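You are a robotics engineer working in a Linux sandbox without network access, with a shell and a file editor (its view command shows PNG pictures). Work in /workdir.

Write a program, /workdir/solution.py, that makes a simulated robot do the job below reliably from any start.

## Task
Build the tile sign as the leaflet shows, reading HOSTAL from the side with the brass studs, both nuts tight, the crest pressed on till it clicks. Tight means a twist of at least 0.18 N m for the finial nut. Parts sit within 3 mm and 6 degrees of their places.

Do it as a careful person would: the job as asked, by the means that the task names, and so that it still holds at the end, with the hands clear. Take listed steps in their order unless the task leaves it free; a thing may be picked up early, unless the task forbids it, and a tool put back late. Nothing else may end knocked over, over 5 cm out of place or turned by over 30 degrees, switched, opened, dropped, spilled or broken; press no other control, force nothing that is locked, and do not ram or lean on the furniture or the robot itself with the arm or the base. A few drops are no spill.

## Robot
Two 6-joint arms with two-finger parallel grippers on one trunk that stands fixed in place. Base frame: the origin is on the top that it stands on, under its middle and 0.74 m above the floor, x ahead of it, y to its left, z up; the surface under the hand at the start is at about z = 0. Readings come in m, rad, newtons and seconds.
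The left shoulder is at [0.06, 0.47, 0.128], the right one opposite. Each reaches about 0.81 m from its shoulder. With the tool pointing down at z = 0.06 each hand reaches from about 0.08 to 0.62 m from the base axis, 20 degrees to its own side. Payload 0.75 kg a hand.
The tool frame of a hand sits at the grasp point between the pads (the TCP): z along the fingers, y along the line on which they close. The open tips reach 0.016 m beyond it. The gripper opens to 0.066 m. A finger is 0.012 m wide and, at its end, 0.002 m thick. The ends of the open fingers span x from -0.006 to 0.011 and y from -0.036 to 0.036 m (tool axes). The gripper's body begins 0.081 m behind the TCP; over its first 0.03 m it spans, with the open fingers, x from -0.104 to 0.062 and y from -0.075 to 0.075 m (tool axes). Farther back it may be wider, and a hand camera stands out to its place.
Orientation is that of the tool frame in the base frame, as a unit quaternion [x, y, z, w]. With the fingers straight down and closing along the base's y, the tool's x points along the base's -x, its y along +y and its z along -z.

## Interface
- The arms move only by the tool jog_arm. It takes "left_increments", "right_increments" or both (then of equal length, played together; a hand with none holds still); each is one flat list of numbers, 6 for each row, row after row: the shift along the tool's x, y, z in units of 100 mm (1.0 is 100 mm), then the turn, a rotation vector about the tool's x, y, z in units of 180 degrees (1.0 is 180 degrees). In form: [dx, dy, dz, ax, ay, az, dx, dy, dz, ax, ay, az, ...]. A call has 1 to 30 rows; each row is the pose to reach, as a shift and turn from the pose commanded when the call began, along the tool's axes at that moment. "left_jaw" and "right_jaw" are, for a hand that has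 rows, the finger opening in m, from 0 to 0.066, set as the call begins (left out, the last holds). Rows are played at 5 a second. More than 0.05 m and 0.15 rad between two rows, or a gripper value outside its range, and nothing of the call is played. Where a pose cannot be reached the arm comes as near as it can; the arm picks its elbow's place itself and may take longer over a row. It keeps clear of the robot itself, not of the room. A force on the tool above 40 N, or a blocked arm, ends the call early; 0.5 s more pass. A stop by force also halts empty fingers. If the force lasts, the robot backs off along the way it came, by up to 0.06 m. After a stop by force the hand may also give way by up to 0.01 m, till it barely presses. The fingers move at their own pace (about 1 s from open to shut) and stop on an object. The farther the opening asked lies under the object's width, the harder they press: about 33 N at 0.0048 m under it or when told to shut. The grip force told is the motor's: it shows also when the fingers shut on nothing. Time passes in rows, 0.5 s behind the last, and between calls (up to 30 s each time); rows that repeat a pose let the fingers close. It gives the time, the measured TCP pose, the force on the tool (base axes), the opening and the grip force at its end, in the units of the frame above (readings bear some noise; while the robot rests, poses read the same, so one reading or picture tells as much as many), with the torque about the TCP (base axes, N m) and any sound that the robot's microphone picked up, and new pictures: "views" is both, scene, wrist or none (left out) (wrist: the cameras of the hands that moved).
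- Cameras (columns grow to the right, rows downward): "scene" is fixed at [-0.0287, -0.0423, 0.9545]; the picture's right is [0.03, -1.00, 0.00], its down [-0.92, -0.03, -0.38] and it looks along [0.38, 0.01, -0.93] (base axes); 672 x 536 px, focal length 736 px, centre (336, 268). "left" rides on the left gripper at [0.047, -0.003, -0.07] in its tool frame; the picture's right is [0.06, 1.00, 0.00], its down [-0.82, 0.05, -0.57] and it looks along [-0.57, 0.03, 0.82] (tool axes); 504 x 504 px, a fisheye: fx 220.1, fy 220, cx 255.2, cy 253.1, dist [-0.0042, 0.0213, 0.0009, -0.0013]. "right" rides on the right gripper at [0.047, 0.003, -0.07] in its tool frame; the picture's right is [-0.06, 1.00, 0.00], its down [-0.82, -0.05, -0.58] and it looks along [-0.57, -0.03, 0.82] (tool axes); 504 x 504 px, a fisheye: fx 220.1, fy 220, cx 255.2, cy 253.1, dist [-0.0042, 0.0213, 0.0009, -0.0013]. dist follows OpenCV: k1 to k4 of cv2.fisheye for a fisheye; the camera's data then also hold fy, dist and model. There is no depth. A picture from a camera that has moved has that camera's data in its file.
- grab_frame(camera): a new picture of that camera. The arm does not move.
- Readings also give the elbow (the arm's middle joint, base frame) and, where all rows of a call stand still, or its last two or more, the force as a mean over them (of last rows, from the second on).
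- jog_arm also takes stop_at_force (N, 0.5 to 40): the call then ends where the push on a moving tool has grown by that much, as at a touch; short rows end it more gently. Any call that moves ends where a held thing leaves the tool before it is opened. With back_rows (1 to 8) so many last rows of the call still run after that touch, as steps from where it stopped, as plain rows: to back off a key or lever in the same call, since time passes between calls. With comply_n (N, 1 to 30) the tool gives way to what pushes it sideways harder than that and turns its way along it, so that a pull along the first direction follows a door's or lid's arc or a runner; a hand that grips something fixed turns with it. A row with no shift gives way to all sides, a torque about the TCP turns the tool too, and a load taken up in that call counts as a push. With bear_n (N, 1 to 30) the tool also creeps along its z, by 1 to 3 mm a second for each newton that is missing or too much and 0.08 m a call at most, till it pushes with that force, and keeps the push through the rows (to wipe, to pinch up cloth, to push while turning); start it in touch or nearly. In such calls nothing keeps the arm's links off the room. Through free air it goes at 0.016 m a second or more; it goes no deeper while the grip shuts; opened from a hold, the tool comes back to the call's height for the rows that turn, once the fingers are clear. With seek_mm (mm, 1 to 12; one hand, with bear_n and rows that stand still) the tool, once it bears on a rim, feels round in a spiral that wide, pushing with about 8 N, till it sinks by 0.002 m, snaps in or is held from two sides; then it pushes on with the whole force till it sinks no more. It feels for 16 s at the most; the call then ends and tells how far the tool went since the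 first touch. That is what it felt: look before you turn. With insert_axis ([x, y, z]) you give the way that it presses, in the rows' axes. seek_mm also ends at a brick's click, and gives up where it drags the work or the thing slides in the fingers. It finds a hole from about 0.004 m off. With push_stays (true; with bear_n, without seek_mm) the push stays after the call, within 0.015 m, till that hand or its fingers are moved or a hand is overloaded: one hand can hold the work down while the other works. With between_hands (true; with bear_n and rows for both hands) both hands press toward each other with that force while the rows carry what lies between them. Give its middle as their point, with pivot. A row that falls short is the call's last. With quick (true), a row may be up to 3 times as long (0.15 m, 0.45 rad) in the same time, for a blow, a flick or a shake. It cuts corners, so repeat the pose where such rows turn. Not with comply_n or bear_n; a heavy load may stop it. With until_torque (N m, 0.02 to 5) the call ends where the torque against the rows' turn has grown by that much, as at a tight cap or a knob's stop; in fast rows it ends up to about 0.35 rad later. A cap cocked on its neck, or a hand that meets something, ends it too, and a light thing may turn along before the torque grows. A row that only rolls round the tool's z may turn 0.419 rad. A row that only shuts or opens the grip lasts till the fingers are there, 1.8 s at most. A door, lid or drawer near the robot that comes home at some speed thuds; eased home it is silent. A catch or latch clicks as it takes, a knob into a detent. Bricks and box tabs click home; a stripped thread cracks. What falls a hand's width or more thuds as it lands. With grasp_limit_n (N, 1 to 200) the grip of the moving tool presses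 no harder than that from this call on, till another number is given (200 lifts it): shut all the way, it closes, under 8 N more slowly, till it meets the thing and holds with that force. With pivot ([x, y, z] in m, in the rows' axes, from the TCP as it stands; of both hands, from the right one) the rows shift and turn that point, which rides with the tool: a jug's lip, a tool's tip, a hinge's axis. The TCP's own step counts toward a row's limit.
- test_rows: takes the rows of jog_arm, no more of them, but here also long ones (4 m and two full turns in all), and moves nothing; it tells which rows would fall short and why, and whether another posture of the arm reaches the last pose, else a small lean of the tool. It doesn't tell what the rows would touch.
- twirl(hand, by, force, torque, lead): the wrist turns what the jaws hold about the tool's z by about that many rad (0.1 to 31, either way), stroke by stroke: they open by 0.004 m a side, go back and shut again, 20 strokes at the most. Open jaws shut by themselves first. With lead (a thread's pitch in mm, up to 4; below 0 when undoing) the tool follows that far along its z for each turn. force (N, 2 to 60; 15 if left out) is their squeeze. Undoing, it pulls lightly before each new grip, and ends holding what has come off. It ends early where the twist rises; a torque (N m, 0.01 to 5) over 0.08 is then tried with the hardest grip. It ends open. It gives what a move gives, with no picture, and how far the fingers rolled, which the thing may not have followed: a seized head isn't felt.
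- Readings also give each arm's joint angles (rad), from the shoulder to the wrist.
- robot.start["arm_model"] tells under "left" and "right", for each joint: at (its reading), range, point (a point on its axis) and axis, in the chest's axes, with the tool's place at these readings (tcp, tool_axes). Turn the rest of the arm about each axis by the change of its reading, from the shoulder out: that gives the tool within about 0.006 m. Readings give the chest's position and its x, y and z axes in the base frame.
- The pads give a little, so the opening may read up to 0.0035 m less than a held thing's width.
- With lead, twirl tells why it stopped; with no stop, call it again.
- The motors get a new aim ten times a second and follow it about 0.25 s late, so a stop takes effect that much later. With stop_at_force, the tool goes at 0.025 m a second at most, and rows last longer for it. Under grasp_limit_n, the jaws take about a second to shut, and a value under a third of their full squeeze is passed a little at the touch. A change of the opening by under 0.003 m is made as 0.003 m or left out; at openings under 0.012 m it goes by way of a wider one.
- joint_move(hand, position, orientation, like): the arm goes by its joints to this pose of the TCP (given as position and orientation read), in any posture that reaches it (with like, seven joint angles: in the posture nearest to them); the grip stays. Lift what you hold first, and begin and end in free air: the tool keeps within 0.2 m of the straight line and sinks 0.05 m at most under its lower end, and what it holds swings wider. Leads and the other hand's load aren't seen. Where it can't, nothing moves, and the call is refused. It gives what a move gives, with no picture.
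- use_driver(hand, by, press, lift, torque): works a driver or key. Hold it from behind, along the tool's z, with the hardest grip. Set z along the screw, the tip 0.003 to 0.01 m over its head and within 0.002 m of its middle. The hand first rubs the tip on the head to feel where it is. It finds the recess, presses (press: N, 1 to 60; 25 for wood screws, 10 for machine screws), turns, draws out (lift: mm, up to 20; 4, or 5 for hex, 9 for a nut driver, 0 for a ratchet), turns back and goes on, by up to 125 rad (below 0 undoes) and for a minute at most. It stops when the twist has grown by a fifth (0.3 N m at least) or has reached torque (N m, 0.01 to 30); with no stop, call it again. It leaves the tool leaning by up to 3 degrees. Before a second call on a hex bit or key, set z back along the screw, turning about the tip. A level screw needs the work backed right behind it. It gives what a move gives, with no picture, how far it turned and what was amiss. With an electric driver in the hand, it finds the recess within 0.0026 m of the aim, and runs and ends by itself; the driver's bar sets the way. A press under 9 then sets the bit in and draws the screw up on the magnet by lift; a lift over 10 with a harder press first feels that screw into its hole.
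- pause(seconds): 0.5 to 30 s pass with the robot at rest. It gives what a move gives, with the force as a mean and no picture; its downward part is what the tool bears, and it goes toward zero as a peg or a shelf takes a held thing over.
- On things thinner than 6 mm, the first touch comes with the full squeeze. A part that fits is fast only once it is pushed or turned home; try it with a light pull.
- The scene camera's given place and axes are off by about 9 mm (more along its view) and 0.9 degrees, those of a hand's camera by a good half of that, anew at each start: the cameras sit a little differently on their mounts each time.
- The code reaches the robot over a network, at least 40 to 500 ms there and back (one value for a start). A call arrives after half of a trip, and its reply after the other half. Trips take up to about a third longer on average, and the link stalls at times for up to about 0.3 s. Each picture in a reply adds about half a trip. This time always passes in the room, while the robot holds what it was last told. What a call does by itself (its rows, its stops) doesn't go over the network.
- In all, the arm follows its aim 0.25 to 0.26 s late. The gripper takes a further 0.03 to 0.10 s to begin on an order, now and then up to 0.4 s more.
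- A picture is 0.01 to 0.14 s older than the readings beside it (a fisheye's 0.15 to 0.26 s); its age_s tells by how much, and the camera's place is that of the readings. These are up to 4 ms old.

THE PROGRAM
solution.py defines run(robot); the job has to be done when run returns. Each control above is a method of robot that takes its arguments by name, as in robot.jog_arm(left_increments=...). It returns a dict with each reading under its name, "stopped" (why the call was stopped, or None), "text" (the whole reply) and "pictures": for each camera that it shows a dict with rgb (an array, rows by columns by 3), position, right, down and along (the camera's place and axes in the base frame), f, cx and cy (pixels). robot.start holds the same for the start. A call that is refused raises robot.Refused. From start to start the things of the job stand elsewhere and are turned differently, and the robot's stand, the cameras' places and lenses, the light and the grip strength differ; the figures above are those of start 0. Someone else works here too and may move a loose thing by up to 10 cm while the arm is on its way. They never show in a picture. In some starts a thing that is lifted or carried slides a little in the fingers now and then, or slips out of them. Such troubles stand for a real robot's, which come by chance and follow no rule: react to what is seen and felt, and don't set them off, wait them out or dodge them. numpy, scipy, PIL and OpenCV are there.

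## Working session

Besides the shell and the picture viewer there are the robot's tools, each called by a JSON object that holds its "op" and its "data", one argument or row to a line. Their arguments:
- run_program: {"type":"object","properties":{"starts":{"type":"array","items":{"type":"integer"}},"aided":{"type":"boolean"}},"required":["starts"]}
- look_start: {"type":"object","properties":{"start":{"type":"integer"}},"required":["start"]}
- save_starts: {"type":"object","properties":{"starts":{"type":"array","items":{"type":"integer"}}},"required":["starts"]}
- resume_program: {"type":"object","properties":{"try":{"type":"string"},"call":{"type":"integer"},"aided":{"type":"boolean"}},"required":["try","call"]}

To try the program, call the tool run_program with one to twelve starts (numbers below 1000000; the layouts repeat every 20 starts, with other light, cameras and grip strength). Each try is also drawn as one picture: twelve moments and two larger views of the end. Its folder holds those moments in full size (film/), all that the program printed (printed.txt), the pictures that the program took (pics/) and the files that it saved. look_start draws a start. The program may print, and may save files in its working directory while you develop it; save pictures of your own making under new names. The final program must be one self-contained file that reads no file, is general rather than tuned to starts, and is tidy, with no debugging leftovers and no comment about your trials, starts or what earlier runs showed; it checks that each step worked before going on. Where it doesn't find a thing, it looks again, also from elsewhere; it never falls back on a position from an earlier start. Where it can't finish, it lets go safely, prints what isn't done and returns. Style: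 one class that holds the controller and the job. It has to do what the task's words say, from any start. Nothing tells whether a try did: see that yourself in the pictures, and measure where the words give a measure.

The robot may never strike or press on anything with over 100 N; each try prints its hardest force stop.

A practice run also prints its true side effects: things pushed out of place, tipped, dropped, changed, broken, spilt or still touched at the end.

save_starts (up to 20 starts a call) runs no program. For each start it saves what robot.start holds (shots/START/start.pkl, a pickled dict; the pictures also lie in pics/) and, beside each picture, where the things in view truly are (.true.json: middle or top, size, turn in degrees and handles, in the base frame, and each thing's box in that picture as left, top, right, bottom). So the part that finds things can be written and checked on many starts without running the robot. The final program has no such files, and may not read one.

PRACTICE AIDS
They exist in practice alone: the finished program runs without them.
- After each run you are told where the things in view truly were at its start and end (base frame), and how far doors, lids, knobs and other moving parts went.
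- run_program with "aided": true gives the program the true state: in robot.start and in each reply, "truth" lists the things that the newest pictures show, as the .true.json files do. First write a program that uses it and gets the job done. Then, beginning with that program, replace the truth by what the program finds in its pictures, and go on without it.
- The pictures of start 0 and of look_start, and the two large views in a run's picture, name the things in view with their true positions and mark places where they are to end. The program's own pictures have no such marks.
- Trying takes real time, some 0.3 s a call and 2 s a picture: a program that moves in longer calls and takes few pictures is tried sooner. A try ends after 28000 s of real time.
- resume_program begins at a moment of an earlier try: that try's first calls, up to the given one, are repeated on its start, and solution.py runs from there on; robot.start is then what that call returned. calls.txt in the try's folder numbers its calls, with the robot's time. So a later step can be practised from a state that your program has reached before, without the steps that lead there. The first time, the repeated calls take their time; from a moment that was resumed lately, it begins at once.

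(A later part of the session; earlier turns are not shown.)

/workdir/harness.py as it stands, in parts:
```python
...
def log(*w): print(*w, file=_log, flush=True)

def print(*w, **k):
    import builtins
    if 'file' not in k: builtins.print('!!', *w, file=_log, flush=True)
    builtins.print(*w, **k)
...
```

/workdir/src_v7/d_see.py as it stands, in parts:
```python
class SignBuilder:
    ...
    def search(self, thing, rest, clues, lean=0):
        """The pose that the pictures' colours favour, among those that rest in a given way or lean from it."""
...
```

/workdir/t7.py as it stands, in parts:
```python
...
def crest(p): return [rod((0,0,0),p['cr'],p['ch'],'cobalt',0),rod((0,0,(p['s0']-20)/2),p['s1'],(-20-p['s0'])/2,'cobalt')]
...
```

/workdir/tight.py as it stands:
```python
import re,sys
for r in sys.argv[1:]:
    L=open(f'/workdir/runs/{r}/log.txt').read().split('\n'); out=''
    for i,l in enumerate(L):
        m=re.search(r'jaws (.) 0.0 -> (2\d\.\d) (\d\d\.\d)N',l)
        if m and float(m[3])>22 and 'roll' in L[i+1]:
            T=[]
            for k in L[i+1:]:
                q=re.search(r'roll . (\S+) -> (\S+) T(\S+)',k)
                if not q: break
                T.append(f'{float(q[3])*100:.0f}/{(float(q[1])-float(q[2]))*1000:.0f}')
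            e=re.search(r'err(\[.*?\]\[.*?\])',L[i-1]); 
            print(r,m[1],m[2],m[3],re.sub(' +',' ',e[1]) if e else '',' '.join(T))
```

View /workdir/runs/048_start330/film.png

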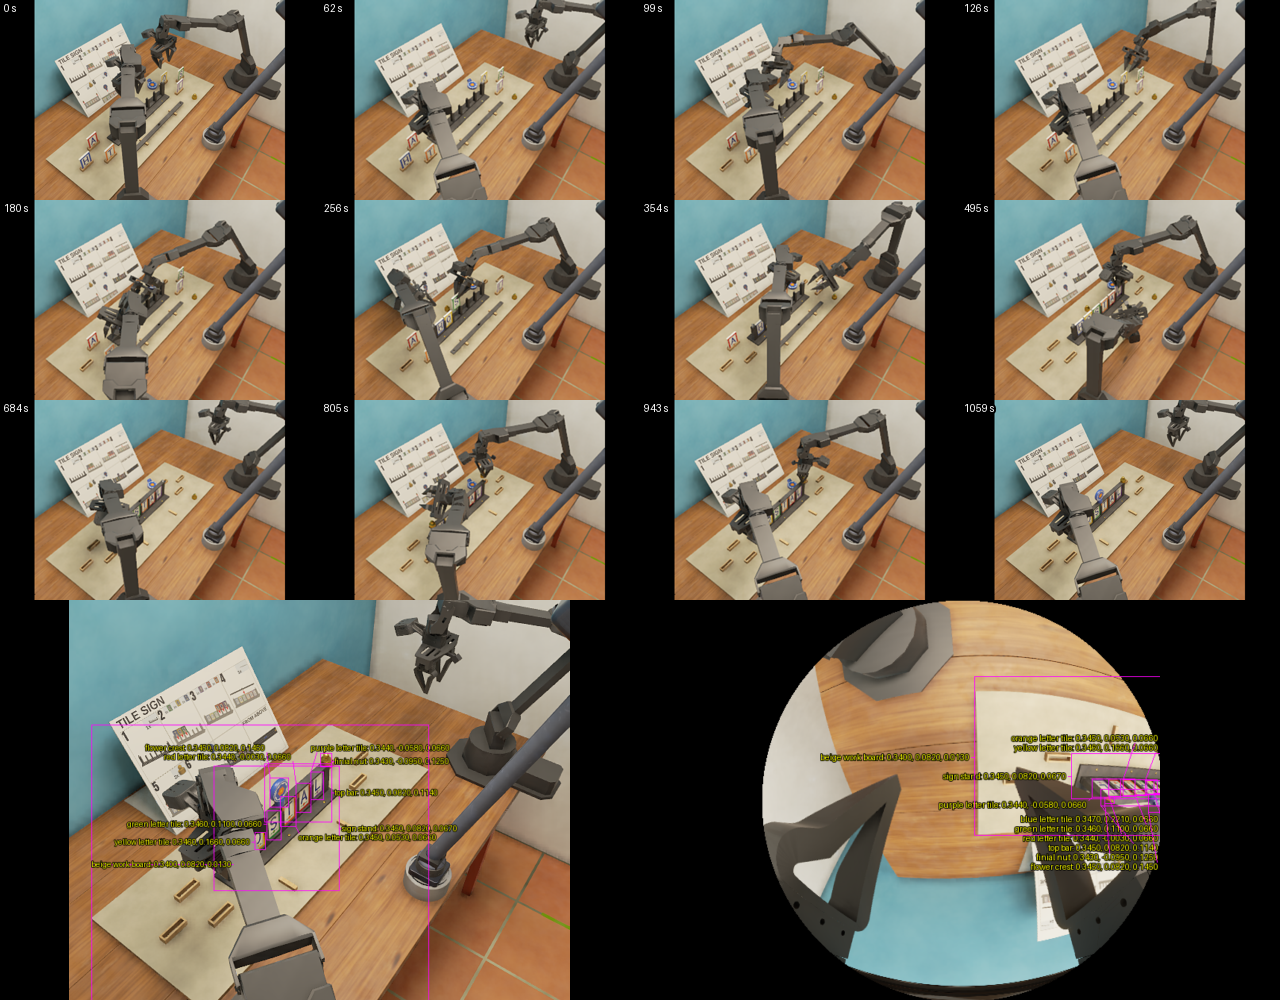

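```bash
cd /workdir; python tight.py 048_start3{20..31} | cut -c1-170; grep -n "look.* l " runs/048_start330/log.txt | tail -3; python - <<'EOF'
import cv2,glob
f=sorted(glob.glob('runs/048_start330/pics/*left.png'))
print(f[-2:])
cv2.imwrite('v/a.jpg',cv2.hconcat([cv2.imread(x) for x in f[-2:]]))
EOF
```

```text
048_start320 l 24.7 32.7 [-0.9 -0.1 -0.7][0.1 0.3 0.1] 31/43 35/38 34/47
048_start320 r 25.0 33.1 [0.8 0.3 0.6][ 0.3 -0.3 0.3] 37/54 34/52
048_start321 r 24.9 32.8 [-0.9 -0.1 -0.5][-0.1 0.2 0.3] 17/28 14/32 24/37 35/32 39/44
048_start321 l 24.8 32.8 [-0.1 0.5 0.1][ 0.2 0.1 -0.3] 27/39 37/40 38/41
048_start322 l 24.8 28.1 [ 2.3 -0.7 2.4][-0.6 -0.3 -0.1] 34/36 36/34
048_start322 r 25.2 28.3 [ 0.5 -0.1 -0.3][0.1 0. 0.3] 29/17 29/14 26/20 22/11 21/10 13/14 17/5 10/6 17/8 18/11 28/16 29/11 36/15 32/16 31/16 28/17 28/14
048_start322 r 25.2 28.4 [-0.2 0.2 0.1][ 0.2 0.2 -0.1] 28/16 28/9 26/11 23/14 26/16 18/14 17/10 11/10 12/9 12/9 14/12 27/15 34/11 33/17 30/6
048_start323 r 24.8 27.3 [-0.8 0.4 -0.6][-0. -0.1 0.2] 23/28 31/32 35/35 42/37
048_start323 l 24.8 27.8 [ 0.1 0.6 -0.5][-0.3 0.1 0. ] 16/35 15/37 26/39 31/47 21/41 37/47 39/43
048_start324 r 25.2 30.0 [-0.3 0.3 2.5][ 0.3 -0.3 -0. ] 25/18 24/34 26/23 23/24 21/26 11/18 15/20 15/21 19/11 18/20 25/21 34/25 29/22 28/31 29/21 26/28 21/24 27/22
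048_start324 r 25.0 29.0 [-1.2 1.3 1.8][ 0.4 -0. 0.1] 38/21 36/22
048_start324 l 25.0 30.2 [ 0.2 0. -0.3][ 0.1 -0.1 0.3] 11/24 23/28 31/34 35/34 38/29
048_start325 l 25.2 26.8 [0.5 1.3 0.1][0.2 0.1 0.1] 32/18 28/19 21/20 17/21 17/22 14/22 14/19 18/22 23/28 30/25 32/31 28/32 30/29 26/25 26/34 26/31 25/29 24/21
048_start325 l 25.2 27.3 [ 0.8 -1. 2.1][-0.4 -0.3 -0.1] 26/31 28/35 27/40 21/31 18/36 15/36 17/25 19/35 21/29 27/35 34/31 28/32 28/40 24/30 29/35 22/35 27/38 29/40
048_start325 l 25.2 26.9 [ 0.2 -1. 1.2][-0.4 -0.5 -0. ] 29/29 32/35 26/33 23/30 20/29 17/26 14/26 20/24 21/27 19/34 31/31 34/40 32/37 28/34 17/27 30/37 28/33 29/30
048_start325 r 25.2 27.4 [-0.2 0.2 -0.2][ 0. -0. 0.] 20/31 19/35 25/41 24/40 22/37 29/44 26/42 24/36 20/35 30/41 28/39 28/40 27/41
048_start325 r 25.2 26.8 [-0.3 -0.3 0.1][-0. -0.3 0. ] 16/35 18/35 21/41 23/39 23/44 36/39 27/43 22/41 27/40 24/41 28/41 28/41 34/42
048_start326 r 25.2 28.3 [0.7 1. 1.2][ 0.5 -0.1 0.1] 25/24 28/26 24/30 17/29 18/25 18/24 19/22 24/30 36/34 44/36
048_start326 l 25.2 28.0 [-0.6 -0.1 0.9][-0.3 -0.2 -0.1] 31/43 26/36 29/44 26/39 23/49 25/42 30/40 24/37 38/44 41/44
048_start327 r 24.8 27.9 [ 0.5 -0. -0.8][0.1 0.2 0.2] 5/29 9/34 25/32 35/42 37/38
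048_start327 l 25.0 28.0 [-0.7 -0.2 -0. ][-0. 0.2 0. ] 23/33 21/36 25/37 30/34 18/38 25/34 20/31 25/39 30/30 27/40 30/40 25/35 25/33 22/33 16/31 14/31 14/28 13/30
048_start327 l 25.0 27.7 [ 0.5 -0.2 0.4][-0. -0.2 -0. ] 22/30 20/28 20/31 21/29 23/31 28/30 29/30 27/31 29/33 26/35 29/31 31/27 28/29
048_start327 l 25.0 28.4 [-0.2 -0.4 0.3][ 0.1 0. -0. ] 21/33 22/31 21/32 24/31 26/32 25/34 24/38 27/38 25/38 31/39 33/34 32/38 24/39 25/39 22/31 17/33 13/32 11/32
048_start328 l 25.1 29.0 [-0.1 -0.2 -0.5][-0.2 -0.1 0. ] 20/20 19/24 19/25 16/21 22/22 29/26 27/27 33/29 38/32 33/24 30/24 25/27 23/20 23/27 16/23 14/23 16/17 22/22
048_start328 l 25.1 28.9 [ 0.2 0. -0.1][-0.2 -0.1 -0.1] 18/28 17/29 20/31 15/31 17/33 18/33 28/27 32/38 32/38 34/33 29/32 29/30 26/27
048_start328 r 24.9 29.2 [ 0.6 0.2 -1.4][ 0. -0.1 -0.1] 21/25 32/27 39/35 40/37
048_start329 l 25.0 32.1 [-0.6 0.6 1.2][-0.2 -0.4 0. ] 5/14 8/8 11/14 10/14 7/15 8/14 9/11 10/15 6/12 4/16 9/15 11/15 10/14 6/9 11/14 5/12 11/7 8/18
048_start329 l 25.2 31.7 [-1.3 -1.6 2.4][-0.1 -0. 0.1] 17/37 20/37 20/40 20/28 36/38 36/40
048_start329 r 25.2 31.8 [-0.9 0.3 0.4][ 0.1 0.1 -0.2] 8/19 6/26 6/24 16/27 20/25 22/25 22/28 26/26 28/26 28/33 32/30 32/27 29/25 24/26 17/26 17/24 20/24 27/22
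048_start329 r 25.0 31.6 [-0.6 -0.2 -0.2][0.1 0. 0. ] 26/29 22/27 23/29 25/26 23/24 29/30 33/31 36/31 38/36
048_start330 l 25.2 32.8 [-0. -0.3 0.8][-0.2 0.2 -0. ] 12/52 18/44 24/45 19/45 27/53 25/50 25/47 14/48 16/49 18/42 17/48 23/49 28/48 35/48 38/48
048_start330 r 25.2 33.2 [-0.2 -1. -0.3][ 0.1 0. -0.2] 28/23 28/27 28/25 27/33 30/31 28/25 20/21 21/24 23/28 21/24 36/29 33/32 38/26
048_start331 l 25.3 32.8 [ 0.1 0.4 -0.3][-0. -0.2 0.2] 8/58 13/54 16/50 21/58 17/59 19/65 20/57 23/64 19/56 14/65 13/59 19/64 13/57 16/59 24/55 26/64 26/60
048_start331 l 24.9 33.3 [ 0.2 -1. 0.3][-0.4 -0.1 -0.2] 28/64 29/58 32/64 30/63 29/56 28/62 25/58 21/64 23/58 21/63 22/60 18/55 22/61 19/57 17/57 17/52 22/55
048_start331 l 24.6 33.3 [0.2 0. 0.4][-0. 0. -0.1] 30/61 40/60 44/70
048_start331 r 25.3 32.7 [-0.7 -0.8 -0.5][ 0.1 -0.1 0. ] 18/40 17/38 17/36 15/35 9/35 7/33 17/32 28/40 27/43 32/40 37/39 32/42 37/43
695:   #605 look135 l stand:100/150 crest:72/43 crest@[ -0.2   0.7 158. ][ 0.5 -0.3  0.2]
702:   #612 look137 l stand:100/140 crest:87/39 crest@[ -0.8   1.6 142.7][-0.3 -1.1  0.3]
709:   #621 look139 l stand:100/236 crest:81/64 crest@[ -0.   -0.  135.4][-1.   1.3  0.8]
['runs/048_start330/pics/665_left.png', 'runs/048_start330/pics/674_left.png']
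```

View /workdir/v/a.jpg

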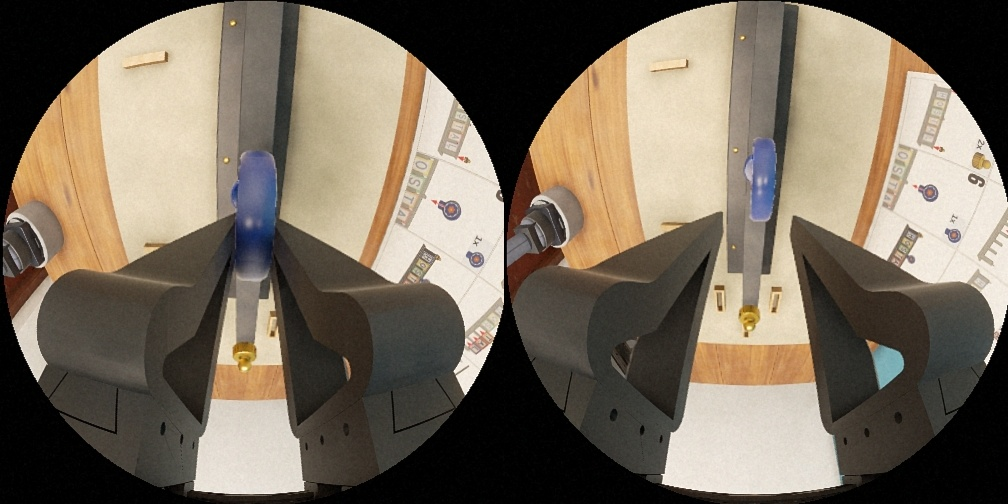

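```bash
cd /workdir; sed -n 262,380p src/d_see.py | sed -n 1,45p
```

```text
        clear_view = thing.parent is self.other(view.arm)
        samples, support = (100, 0.5) if thing is self.stand else (25, 0.9 if clear_view else 0.7)
        for spread in (3, 6, 12):
            if thing.samples < samples or thing.support > support:
                break
            wanted, doubt = max(thing.support + min(0.15, 0.4 * (1 - thing.support)), 0.6), self.doubt.copy()
            beliefs = [(item, dict(vars(item))) for item in (*self.things, *self.arms, *(a.camera for a in self.arms))]
            (self.loosen if thing.parent is self.board else self.slacken)(thing, spread)
            self.judge(self.fit_alone(thing, view))
            if thing.support < wanted or thing.samples < samples:
                self.doubt = doubt
                for item, belief in beliefs:
                    vars(item).update(belief)

    def expect(self, thing, share):
        """Gives up a thing's place if less than a share of its edges showed in the last picture.

        Glare may hide edges too, so less is asked of a thing that has been looked for anew.
        """
        if thing.samples >= 25 and thing.support < share / (1 + thing.doubted):
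            thing.doubted += 1
            self.lose(thing, f'the {thing.name} is not where it was seen')

    def render(self, view, without=None):
        """What every third pixel should show: depth, paint and colour."""
        rows, columns = np.indices(view.image.shape[:2])[:, 1::3, 1::3]
        lines = sight_lines(view.camera.lens, np.column_stack([columns.ravel(), rows.ravel()]))
        eye = self.frame(view.camera)
        layers = cast(self.scene(view, without), eye[:3, 3], lines @ eye[:3, :3].T)
        return [layer.reshape(rows.shape + layer.shape[1:]) for layer in layers]

    @staticmethod
    def open_area(view, paint):
        """The pixels within the lens's circle that do not show the robot."""
        height, width = view.image.shape[:2]
        free = cv2.erode((paint != PAINT['unknown']).astype(np.float32), np.ones((3, 3)))
        rows, columns = np.indices((height, width))
        return cv2.resize(free, (width, height), interpolation=cv2.INTER_NEAREST) * (
            np.hypot(rows - height / 2, columns - width / 2) < 0.484 * width)

    def in_picture(self, camera, points, tangents):
        """Pixels of edge points, and the edges' normals there."""
        to_camera = inverse(self.frame(camera))
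        pixels = project(camera.lens, apply(to_camera, points))
        along = unit(project(camera.lens, apply(to_camera, points + 1e-4 * tangents)) - pixels)
```

```bash
cd /workdir; for s in 324 327 329; do echo "=== $s"; awk '/^== crest/{p=1} p' runs/048_start$s/log.txt | grep -v "travel\|jaws\|find " | awk '/creep/{c=$0; next} {if(c){print c; c=""} print}' | cut -c1-175 | sed 's/  */ /g' | head -48; done
```

```text
=== 324
== crest at call 661 clock 1144.5 real 887
 plan crest r:start:37 r:goal:60
 #666 look154 r stand:95/137 crest:91/145
 #667 reach r by[ 0.4 18. -17.9] err[-0.3 -0.2 0.6][ 0. 0. -0.3] F[-0.7 0. 1.3]
 #668 look155 r stand:88/138 crest:91/155
 #669 reach r by[ 6.8 12. -18. ] err[-1.6 1.2 -1.1][-0. 0.2 0.1] F[-3.1 0.8 1.1]
 #670 reach r by[ 3.3 1.9 -3.7] err[ 0.1 0. -0.3][ 0. 0.2 -0. ] F[-2.7 -0.1 0.9]
 #672 reach r by[ 0. 0. 40.] err[-0.2 0.7 0.8][-0. -0.1 0.7] F[-0.7 -0.7 -3.9]
 plan crest r:start:37 r:goal:60
 #676 look156 r stand:89/113 crest:95/192 crest@[ -6.3 1. 175. ][ 1.5 -1. 0.7]
 #677 reach r by[ 6.1 -2.1 -4. ] err[ 3.6 -3.5 -2.5][-0.4 0.1 -0.5] F[-1.4 -2.1 -1.8]
 #678 reach r by[-3.6 3.5 2.5] err[-0. -0.7 1.3][ 0.2 0. -0.1] F[ 0.2 0.3 -2.3]
 #680 look157 l stand:90/255 crest:98/59 crest@[ 0.5 -2.3 173.1][-1.5 -0.1 0.1]
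 #681 reach r by[-0.5 1.1 -7.3] err[-0.3 2. -0.2][0. 0.1 0.2] F[0.3 0. 0.2]
 #682 reach r by[ 0.3 -2. -3.8] err[0.5 0. 0.2][-0.1 -0.2 -0.1] F[ 0.4 -0.1 1. ]
 #683 creep r to[ 0.9 -0.3 0.5 0.9 -0.3 0.5] [-0.1 -0.3 -0.1] F[0.2 0.5 1.3]
 #684 look158 l stand:89/263 crest:92/59 crest@[ 1.2 -2.4 158.7][-0.1 -0.2 -0.2]
 #685 look159 r stand:96/99 crest:92/183 crest@[ 0.5 -0.4 159.6][-0.5 -0.3 -0.2]
 #687 creep r to[ 0.4 -1.4 0.2 0.5 -1.4 0.1] [-0.5 -0.3 -0.5] F[-0.1 -0.6 0.3]
 #688 reach r by[-0.2 0.9 6.9] err[-0.8 -0.8 -1.6][-0. -0.1 0.1] F[-0.5 -0.4 -2.6]
 #693 creep r to[0.8 2.2 7. 0.6 2.2 7.2] [ 0.4 -0.5 0.4] F[-1.8 -0.4 4.7]
 refit 0.96/54
 #694 look160 l stand:88/251 crest:96/54 crest@[ 0.8 0.3 151.9][-1.5 -0.4 1.1]
 #695 look161 r stand:93/96 crest:89/174 crest@[ 0.2 0.8 153.2][-1.9 -0.4 0.4]
 #696 reach r by[0. 0. 8.2] err[-0.6 -0.8 1.4][0.2 0. 0.4] F[ 0.3 0.1 -2.6]
 #697 reach r by[ 0.8 -1.2 3. ] err[-0.3 0.3 1.7][ 0.1 -0.2 0. ] F[ 0.2 0.1 -1.4]
 #698 reach r by[ 0.3 -0.3 -5.7] err[ 0.2 0. -0.3][-0. 0.2 -0. ] F[-0.3 0.1 0.3]
 #699 creep r to[ 0.4 -0.2 1.1 0.4 -0.2 1.1] [-0.1 0.1 -0.2] F[-0.4 0.6 0.8]
 refit 0.90/62
 refit 0.90/63
 refit 0.90/59
 #700 look162 l stand:89/254 crest:90/59 crest@[ 1.2 -1.4 159. ][ 0. 0.1 -0.1]
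 #701 look163 r stand:93/104 crest:87/184 crest@[ 0.8 -1.1 159.4][ 0.4 0.2 -0.2]
 #705 creep r to[3. 1.5 6.9 2.9 1.5 7.2] [ 0.6 -1. 0.4] F[ 0.3 -0.9 7.9]
 #706 look164 l stand:89/250 crest:90/61 crest@[ 3.1 -0.5 152.6][ 0.4 -0.4 0.5]
 #707 look165 r stand:88/103 crest:85/190 crest@[ 2.8 -0.1 153.1][ 1.2 -0. 0.4]
 #708 reach r by[0. 0. 8.5] err[-0.1 -0.2 -0.9][-0.1 -0. 0.2] F[ 0.7 0. -2.6]
 #709 reach r by[-2.7 -0.3 5.1] err[-0.3 -1.1 -0.3][-0.1 0.2 0.5] F[-0.1 0.5 -2.7]
 #710 reach r by[ 0.3 1.1 -3.7] err[ 0.5 0.2 -1.9][-0.3 0. -0. ] F[-0.4 -3.2 -1. ]
 #711 creep r to[ 0.5 -0.1 1.4 0.6 -0.1 1.4] [-0.1 -0.1 -0.2] F[ 0.1 -0.8 -0.7]
 #712 look166 l stand:89/260 crest:92/62 crest@[ 0.6 -1.6 159.4][-0.3 -0.1 -0.2]
 #713 look167 r stand:91/106 crest:86/187 crest@[ 0. -0.7 159.9][-0.2 -0.1 -0.3]
 #717 creep r to[0.5 1.2 7. 0.5 1.2 7. ] [ 0. -1.2 -0. ] F[-1.6 -1. 6.4]
 refit 0.91/54
 refit 0.94/54
 #718 look168 l stand:90/258 crest:94/54 crest@[ 0.3 -0.1 152.1][-1.6 -1.5 0.9]
 #719 look169 r stand:84/152 crest:86/187 crest@[ -0.5 0.2 153.2][-1.6 -1.3 0.1]
 #720 reach r by[0. 0. 8.3] err[-0.1 -1. -0.1][-0.2 -0.1 -0.1] F[ 0. -1.1 -1.9]
=== 327
== crest at call 693 clock 1130.1 real 935
 plan crest r:start:6 r:board:8 r:board:37 r:goal:60
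 #698 look145 r crest:77/168
 #699 reach r by[ 8.4 3.7 -15.2] err[1.7 1.1 1.6][ 0.4 -0.3 -0.3] F[-0.2 0.6 0.9]
 #700 look146 r crest:87/205
 #701 reach r by[ 0.1 -0.2 -24. ] err[-0.1 -0.8 -0.7][-0. -0. 0.3] F[-0.3 1. 1.7]
 #702 reach r by[ 0.6 1.1 -5.3] err[-1.3 0.6 -0.5][-0.1 0.2 0.1] F[-0.4 -0.6 -0.4]
 #703 reach r by[ 1.3 -0.6 0.5] err[ 1.9 -0.1 -0.3][ 0.1 -0.1 -0.2] F[-1.6 -0.6 0.2]
 #704 reach r by[-1.9 0.1 0.3] err[-0. -0.1 -0.7][-0.1 0.2 -0.2] F[ 3.7 2. -0.2]
 #706 reach r by[ 0. 0. 40.] err[-1.2 0.3 0.7][ 0.2 -0.1 0.1] F[ 2.4 1. -1.9]
 plan crest r:start:5 r:board:8 r:board:37 r:goal:60
 #709 look147 r stand:89/176 crest:84/215 crest@[-118.4 -194.6 52.2][-73.8 75.1 65.7]
 #710 reach r by[ 0.7 -2.4 -31. ] err[ 2.4 -1.1 0.7][ 0.1 0.1 -0.6] F[-0.3 1.1 1. ]
 #711 reach r by[-2.4 1.1 -8.7] err[0.1 0.6 0.1][ 0.1 -0.2 0.3] F[0.7 0. 0.5]
 #712 reach r by[-0.1 -0.6 -6.1] err[-1.1 0.1 1.4][ 0.2 0.2 -0.1] F[-1.5 -0.3 4. ]
 #714 reach r by[-0.4 -8.1 54.4] err[-0.1 -2. 1.5][ 0. 0. -0.1] F[-0.1 -0.1 -2. ]
 #715 look148 r stand:91/258 crest:75/185
 plan crest r:start:37 r:goal:60
 #718 look149 r stand:95/119 crest:80/171
 #719 reach r by[ -0.3 -16.1 -22. ] err[0.2 0.4 0.3][-0.1 -0.1 0.1] F[ 1.8 2.4 -0.6]
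 #720 look150 r stand:97/63 crest:82/211
 #721 reach r by[ -0.8 -13.7 -17.9] err[1. 0.9 1.4][ 0.2 -0.2 -0.1] F[ 1.5 2.7 -0.2]
 #722 reach r by[-1.2 -4.5 -6.2] err[-0.4 -1.8 -0.9][-0.1 0.1 -0.1] F[-0.5 0.9 1.9]
 #723 reach r by[0.4 1.8 0.9] err[ 0.6 0.3 -1.1][-0. 0. -0.1] F[-0.6 -2. 0.2]
 #725 reach r by[ 0. 0. 40.] err[-0.5 0.4 -0.3][0.1 0.2 0.3] F[-0.7 -1.2 -3.3]
 plan crest r:start:37 r:goal:60
 #729 look151 r stand:62/88 crest:93/255 crest@[ -3.6 0.9 171.8][ 0. -0.2 0.2]
 #730 reach r by[ 3.7 -1.8 -0.9] err[ 0.8 -1. -1. ][-0.4 0.3 -0.2] F[ 0.1 -2.5 -1.6]
 refit 0.77/69
 refit 0.33/58
 refit 0.72/57
 #732 look152 l stand:99/149 crest:64/44 crest@[ 1.3 -2. 167.9][-3.3 1.3 -1.6]
 #733 reach r by[-1.5 0.2 -2.3] err[-0.5 0.3 -0.2][0.1 0. 0.2] F[ 1.8 3.4 -0.1]
 #734 reach r by[ 0.5 -0.3 -3.8] err[-0.6 0.6 0.9][ 0.4 0.1 -0.2] F[0.5 0.6 0.7]
 #735 creep r to[0.2 0.7 0.6 0.2 0.7 0.6] [ 0.2 -0.2 0.2] F[-0.3 1. 0.3]
 refit 0.39/49
 refit 0.17/71
 refit 0.19/52
 #736 look153 l stand:100/153 crest:46/61 crest@[ 0.1 -1.1 161.1][ 0.5 0.1 -0.4]
 #737 look154 r stand:68/101 crest:86/252 crest@[ -0.3 -0.2 161.2][ 0.2 -0. -0.5]
 #741 creep r to[0.7 0.8 7.2 0.8 0.8 7.3] [ 0.2 -0.9 -0.4] F[-1.5 0.2 6.6]
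 refit 0.55/62
 refit 0.16/80
 refit 0.25/56
 #742 look155 l stand:99/153 crest:41/56 first:59/39 crest@[ 0.2 -0.4 153.5][ 0.6 0.3 -0.3]
 #743 look156 r stand:73/120 crest:90/249 crest@[ -0. 0.5 153.2][ 2.7 0.2 -0.1]
 #744 reach r by[0. 0. 8.1] err[-0.4 -0.2 -1.2][-0.4 0.1 0.1] F[ 0.6 0.8 -2.5]
 #745 reach r by[ 0.5 -0.5 5.7] err[-0.4 -0.4 -0.6][-0.1 0. 0.2] F[-0.8 -3. -0.6]
=== 329
== crest at call 690 clock 1168.3 real 900
 plan crest r:start:37 r:goal:60
 #694 look138 r stand:58/129 crest:91/169
 #695 reach r by[ 5.1 -10.5 -25.5] err[ 1.1 -0.6 0.3][ 0.1 0.2 -0.1] F[0.6 0.4 0.7]
 #696 look139 r stand:77/69 crest:83/189
 #697 reach r by[ 1.1 -12.2 -17.9] err[ 0.4 -0.1 -2. ][-0.4 0.1 0.2] F[ 0.2 -0.1 1.2]
 #698 reach r by[ 0.2 -3.4 -2.8] err[ 0.6 -0.1 -0.8][ 0.1 -0. -0.2] F[ 2.3 1.7 -1.2]
 #700 reach r by[ 0. 0. 40.] err[-1.2 -1.3 1.2][ 0.1 -0.2 -0.1] F[ 0.6 0.1 -2.5]
 plan crest r:start:36 r:goal:60
 #704 look140 r stand:80/123 crest:96/277 secon:59/34 crest@[ -2.3 1.6 176.1][ 1.4 -1.4 0.2]
 #705 reach r by[ 1.7 -1.4 -5.1] err[ 0.3 -2. -3.5][-0.9 0.2 0.1] F[-1.5 -4.5 -0.9]
 refit 0.78/74
 refit 0.79/75
 refit 0.77/74
 #707 look141 l stand:75/292 crest:81/74 crest@[ 0.3 -1.7 168.4][-4.3 2.3 2.9]
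 #708 reach r by[-1.6 1.5 -3. ] err[-1.2 0.7 -0.5][-0.1 0.1 0.1] F[-0.3 -1.5 0.7]
 #709 reach r by[ 1.2 -0.7 -3.5] err[ 0.9 0.2 -0.7][ 0.1 -0.1 0.1] F[-0.9 -1.5 -0.5]
 #710 creep r to[ 0.1 -0.5 0.2 0.1 -0.5 0.2] [ 0.1 -0.1 0. ] F[-0.1 1.5 0.2]
 refit 0.78/80
 refit 0.78/81
 refit 0.77/82
 #711 look142 l stand:79/289 crest:79/84 crest@[ -1.2 -1.1 158.3][-0.7 0.2 0.1]
 #712 look143 r stand:82/191 crest:82/232 crest@[ -1.5 -0.5 157.3][-1.6 0.2 -0. ]
 #714 creep r to[ 0.8 -0.9 -1.3 0.7 -1. -1.9] [-1.6 0.3 0.2] F[-0.6 1.1 0.5]
 #715 reach r by[-1. -0.5 8.5] err[-0.4 0.2 0.1][ 0.2 -0. -0.2] F[ 0.6 4.2 -1.6]
 #718 creep r to[ 0.4 -1. 0.3 0.5 -1. 0.3] [-0.1 -0.3 -0.2] F[-0.9 -2.2 0. ]
 #719 reach r by[-0.2 0.9 6.7] err[ 1.7 0.1 -2.2][-0. 0.2 -0. ] F[ 0.3 0.2 -2. ]
 #724 creep r to[2.9 1.4 7. 3.1 1.4 7.3] [ 1. -0.6 -0.5] F[-1.8 0. 5.8]
 refit 0.63/84
 refit 0.65/83
 refit 0.67/84
 #725 look144 l stand:77/302 crest:67/84 crest@[ 1.8 0.1 153.5][ 0.6 -1.2 -0.8]
 #726 look145 r stand:82/186 crest:85/233 crest@[ 1.9 0.7 153.6][ 0.5 -1.2 -0.7]
 #727 reach r by[0. 0. 8.1] err[ 0.1 0.4 -2.5][ 0.3 -0.2 -0. ] F[ 0. 1.2 -2.2]
 #728 reach r by[-2.9 -1.6 6.8] err[ 1. 0.7 -1.1][ 0. -0.3 -0.3] F[-0.3 1.4 -2.4]
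 #729 reach r by[-1. -0.7 -2.9] err[0.1 0.1 0.7][ 0.3 -0.1 0.2] F[-0.1 5.1 -0.5]
 #730 creep r to[ 0.2 -0.8 1.2 0.2 -0.8 1.3] [ 0.3 -0. -0. ] F[-0.6 0.7 0.5]
 refit 0.73/83
 refit 0.73/79
 refit 0.73/85
 #731 look146 l stand:77/295 crest:70/82 crest@[ -1. -1.4 160.5][ 0.5 0.1 -0.1]
 #732 look147 r stand:80/183 crest:83/233 crest@[ -1.1 -1.5 159.9][ 0.5 0.1 -0.1]
 #736 creep r to[1.7 1.1 7.5 1.7 1.1 7.7] [ 0.6 -0.8 0.1] F[-1. 0.4 6.7]
 refit 0.72/85
 refit 0.71/86
 refit 0.74/82
 #737 look148 l stand:80/298 crest:70/86 crest@[ 0.8 0.1 153.4][-0.2 0.5 0.3]
 #738 look149 r stand:84/189 crest:84/226 crest@[ 0.5 0.1 153.5][-0.1 0.3 0.2]
```

```bash
cd /workdir; cat > t53.py <<'EOF'
import re,sys,glob
for f in sorted(sum((glob.glob(f'runs/{p}_start*/log.txt') for p in sys.argv[1:]),[])):
    s=open(f).read()
    if '== crest' not in s: continue
    L=s[s.index('== crest'):].split('\n'); out=[]; last=None; plan=''
    for i,l in enumerate(L):
        if 'plan crest' in l:
            p=l.split()[-1]
            if p!=plan: out.append(p); plan=p
        if l.startswith('!! crest'): out.append('FAIL'); plan=''
        m=re.search(r'look\d+ . .*crest@\[(.*?)\]\[(.*?)\]',l)
        if m and 'look' in ''.join(L[i-4:i]) and any('creep' in k for k in L[i-8:i]):
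            p=list(map(float,m[1].split()))
            if p[2]<156 and 'look' in [k for k in L[i-4:i] if 'refit' not in k][-1]: out.append(f'({p[0]:.1f},{p[1]:.1f},{p[2]:.0f})')
    bar=re.search(r'end bar@\[(.*?)\]',s); end=re.search(r'end .*crest@\[(.*?)\]',s)
    print(f[5:-8].replace('_start','/'),' '.join(out),'| bar',' '.join(bar[1].split()[:2]) if bar else '','end',' '.join(end[1].split()[:2]) if end else '')
EOF
python t53.py 048 041 040 039 038 | cut -c1-330
```

```text
039/102 r:goal:45 l:goal:30 (-0.2,0.0,145) | bar 0.1 -0.1 end -0.1 -2.
039/103 l:goal:60 (-0.6,2.0,156) (-0.2,1.1,145) | bar -0. 0.6 end -0.9 0.6
039/104 r:goal:60 (-1.0,-1.0,147) | bar -0.7 -0.7 end -0.7 -0.8
039/105 l:goal:60 (0.4,0.1,148) | bar 0.2 -0.3 end -0.8 -0.6
039/122 r:goal:45 l:goal:45 (3.5,-1.4,151) (1.0,-1.2,146) | bar 0.9 -1. end 0.9 -1.1
039/131 r:goal:60 (-1.6,-1.0,152) (-1.4,-0.3,152) (-1.0,-1.6,152) (-0.9,0.9,153) (-0.5,-1.6,153) (-2.1,-2.4,153) (1.7,-0.3,148) (-0.3,-0.3,139) | bar -0.6 -0.1 end -0.3 -0.3
039/141 r:goal:60 (1.6,1.3,154) (1.3,1.6,154) (-1.1,0.3,147) | bar 0.4 0.7 end -0.6 -1.2
039/161 r:goal:60 (1.0,1.0,154) (1.7,-0.6,153) (0.6,1.4,153) (2.8,2.9,153) (-0.1,-0.8,147) | bar 0.6 0.3 end 0.4 -0.
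039/164 r:goal:60 (2.1,2.1,153) (1.7,1.3,152) (1.1,1.0,147) | bar 0.7 0.6 end 0.7 -0.5
039/166 l:goal:45 (-1.2,0.5,146) | bar -0.8 0.4 end -0.4 0.3
039/175 r:goal:60 (-0.2,-0.0,146) | bar 0.1 0.3 end 0.2 -0.2
039/190 l:goal:60 (0.7,-0.3,147) | bar 0.8 -0.6 end 0. -0.8
040/107 r:goal:60 (-1.6,-1.6,153) (-0.3,-1.0,153) (-3.0,-0.9,153) (-0.3,-1.9,153) (0.9,-0.4,153) (-1.0,-0.7,153) (2.4,0.1,153) FAIL r:goal:60 (0.0,-1.8,153) (-1.4,-1.3,153) (-0.2,-1.3,153) (-2.4,-1.1,153) (-0.9,-0.2,153) (-1.3,-3.3,145) | bar -0.9 -1.9 end -1. -1.5
040/108 FAIL FAIL FAIL FAIL FAIL FAIL FAIL FAIL FAIL | bar -0.2 0.2 end 130.4 -85.7
040/109 r:goal:60 (-1.0,-1.6,148) | bar -0.8 -0.9 end -0.7 -0.7
040/117 l:goal:60 (-0.0,-0.9,148) | bar 0.7 -0.8 end 0.1 -0.7
040/126 l:goal:45 (-2.0,1.2,153) (-0.3,3.3,153) (0.7,0.2,146) | bar 0.7 0. end 0.7 -0.1
040/131 r:goal:60 (0.8,0.3,146) | bar 0.6 0.6 end 0.1 -1.2
040/146 FAIL FAIL FAIL FAIL FAIL FAIL FAIL FAIL FAIL | bar 0.5 1.1 end -146.6 -52.4
040/154 l:goal:60 r:goal:60 r:goal:61 (0.5,-0.6,151) (1.3,0.7,152) (-0.2,0.2,147) | bar 0.3 0. end 0.2 -0.8
040/166 l:goal:45 (0.4,0.8,152) (0.3,0.1,152) (-2.4,1.5,154) (0.5,2.4,152) (-2.0,1.8,152) (-1.3,1.1,146) | bar 0.8 1. end 0.3 1.1
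040/173 r:goal:60 l:goal:30 (0.4,-0.7,145) | bar -0.4 0.7 end -0.9 -1.1
040/199 l:goal:30 (2.5,-0.1,152) (1.5,-0.8,153) (-0.6,-1.8,152) (-1.3,-0.3,146) | bar -0.8 0.4 end -0.5 -0.7
041/107 r:goal:60 r:goal:45 r:goal:60 (1.4,-0.3,152) (-0.3,-1.4,147) | bar -0. -0.8 end 0. -0.8
041/108 r:goal:60 r:goal:61 (2.3,-0.0,143) | bar 0.6 0.2 end 0.6 0.1
041/109 r:goal:60 (-0.6,-0.6,151) (-0.1,-1.3,145) | bar -0.3 -0.9 end -0. -0.5
041/138 l:goal:60 r:goal:60 (2.0,1.2,154) (0.8,-0.4,152) (2.7,-0.5,153) (0.4,-1.2,146) | bar 0.4 -1.1 end 0.1 -1.8
041/146 l:goal:45 r:goal:30 (1.2,1.0,151) (0.9,0.5,151) (1.3,0.5,151) (1.1,0.7,146) | bar 0.7 0.2 end 0.8 -0.4
041/166 l:goal:45 (-1.4,1.7,150) (-0.0,0.7,146) | bar 0.2 1. end 0. 1.2
041/201 r:goal:60 FAIL r:goal:61 r:goal:60 (1.7,-0.4,154) (2.5,0.7,154) (0.2,0.2,146) | bar 0.8 0.6 end 0.5 -1.3
041/202 r:goal:45 r:goal:46 (1.1,0.2,147) | bar 0.9 0.8 end 1.1 0.3
041/203 l:goal:60 (-0.2,0.1,145) | bar 0.5 0.4 end -0.2 0.3
041/205 l:goal:60 (1.0,0.4,141) | bar -0.1 0.2 end -0.9 0.1
048/320 l:goal:45 r:goal:45 l:goal:45 (0.5,0.0,146) | bar 0.5 0.6 end 0.7 0.1
048/321 r:goal:60 (0.1,-0.5,147) | bar 0.3 0.8 end 0.3 -0.2
048/322 l:goal:45 l:goal:30 (1.1,0.4,145) | bar 0.7 -0.3 end 0.4 -1.4
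048/323 l:goal:60 l:goal:45 l:goal:60 (-0.8,0.6,146) | bar -0.3 0.8 end -1.2 0.6
048/324 r:goal:60 (0.2,0.8,153) (2.8,-0.1,153) (-0.5,0.2,153) (3.5,0.7,153) (3.7,-0.3,153) (0.6,1.9,153) (1.3,2.5,153) FAIL r:goal:63 (2.0,-0.4,153) (-0.4,-1.0,147) | bar 0.4 -0.9 end -0.7 -0.4
048/325 l:goal:60 l:goal:45 l:goal:60 (-0.6,0.5,143) | bar -0.6 0.1 end -1.4 -0.3
048/326 r:goal:45 (-0.2,-0.2,146) | bar 0.7 -0.3 end 0.7 -0.2
048/327 r:goal:60 (-0.0,0.5,153) (1.5,-0.4,153) (0.2,0.7,153) (-0.5,1.4,153) (-1.5,2.0,153) (-0.0,-1.3,153) (-1.9,3.7,153) FAIL r:goal:63 (1.3,1.0,153) (0.8,-0.6,151) (0.0,-1.4,146) | bar 0.1 -0.8 end -0.1 -1.3
048/328 r:goal:60 (-0.3,-0.6,146) | bar -0.3 -0.1 end -0.8 0.1
048/329 r:goal:60 (1.9,0.7,154) (0.5,0.1,154) (1.0,0.5,154) (1.6,0.0,154) (-0.5,-1.6,154) (2.1,0.8,154) (-0.1,-1.4,154) FAIL r:goal:60 (-0.9,-0.5,146) | bar -0.8 -0.1 end -0.5 -0.1
048/330 l:goal:0 (-0.7,1.6,143) (-0.0,0.8,139) | bar -0.1 0.6 end -0. 0.8
048/331 r:goal:60 (0.1,-0.4,144) | bar -0.7 0.7 end -0.8 -0.2
```

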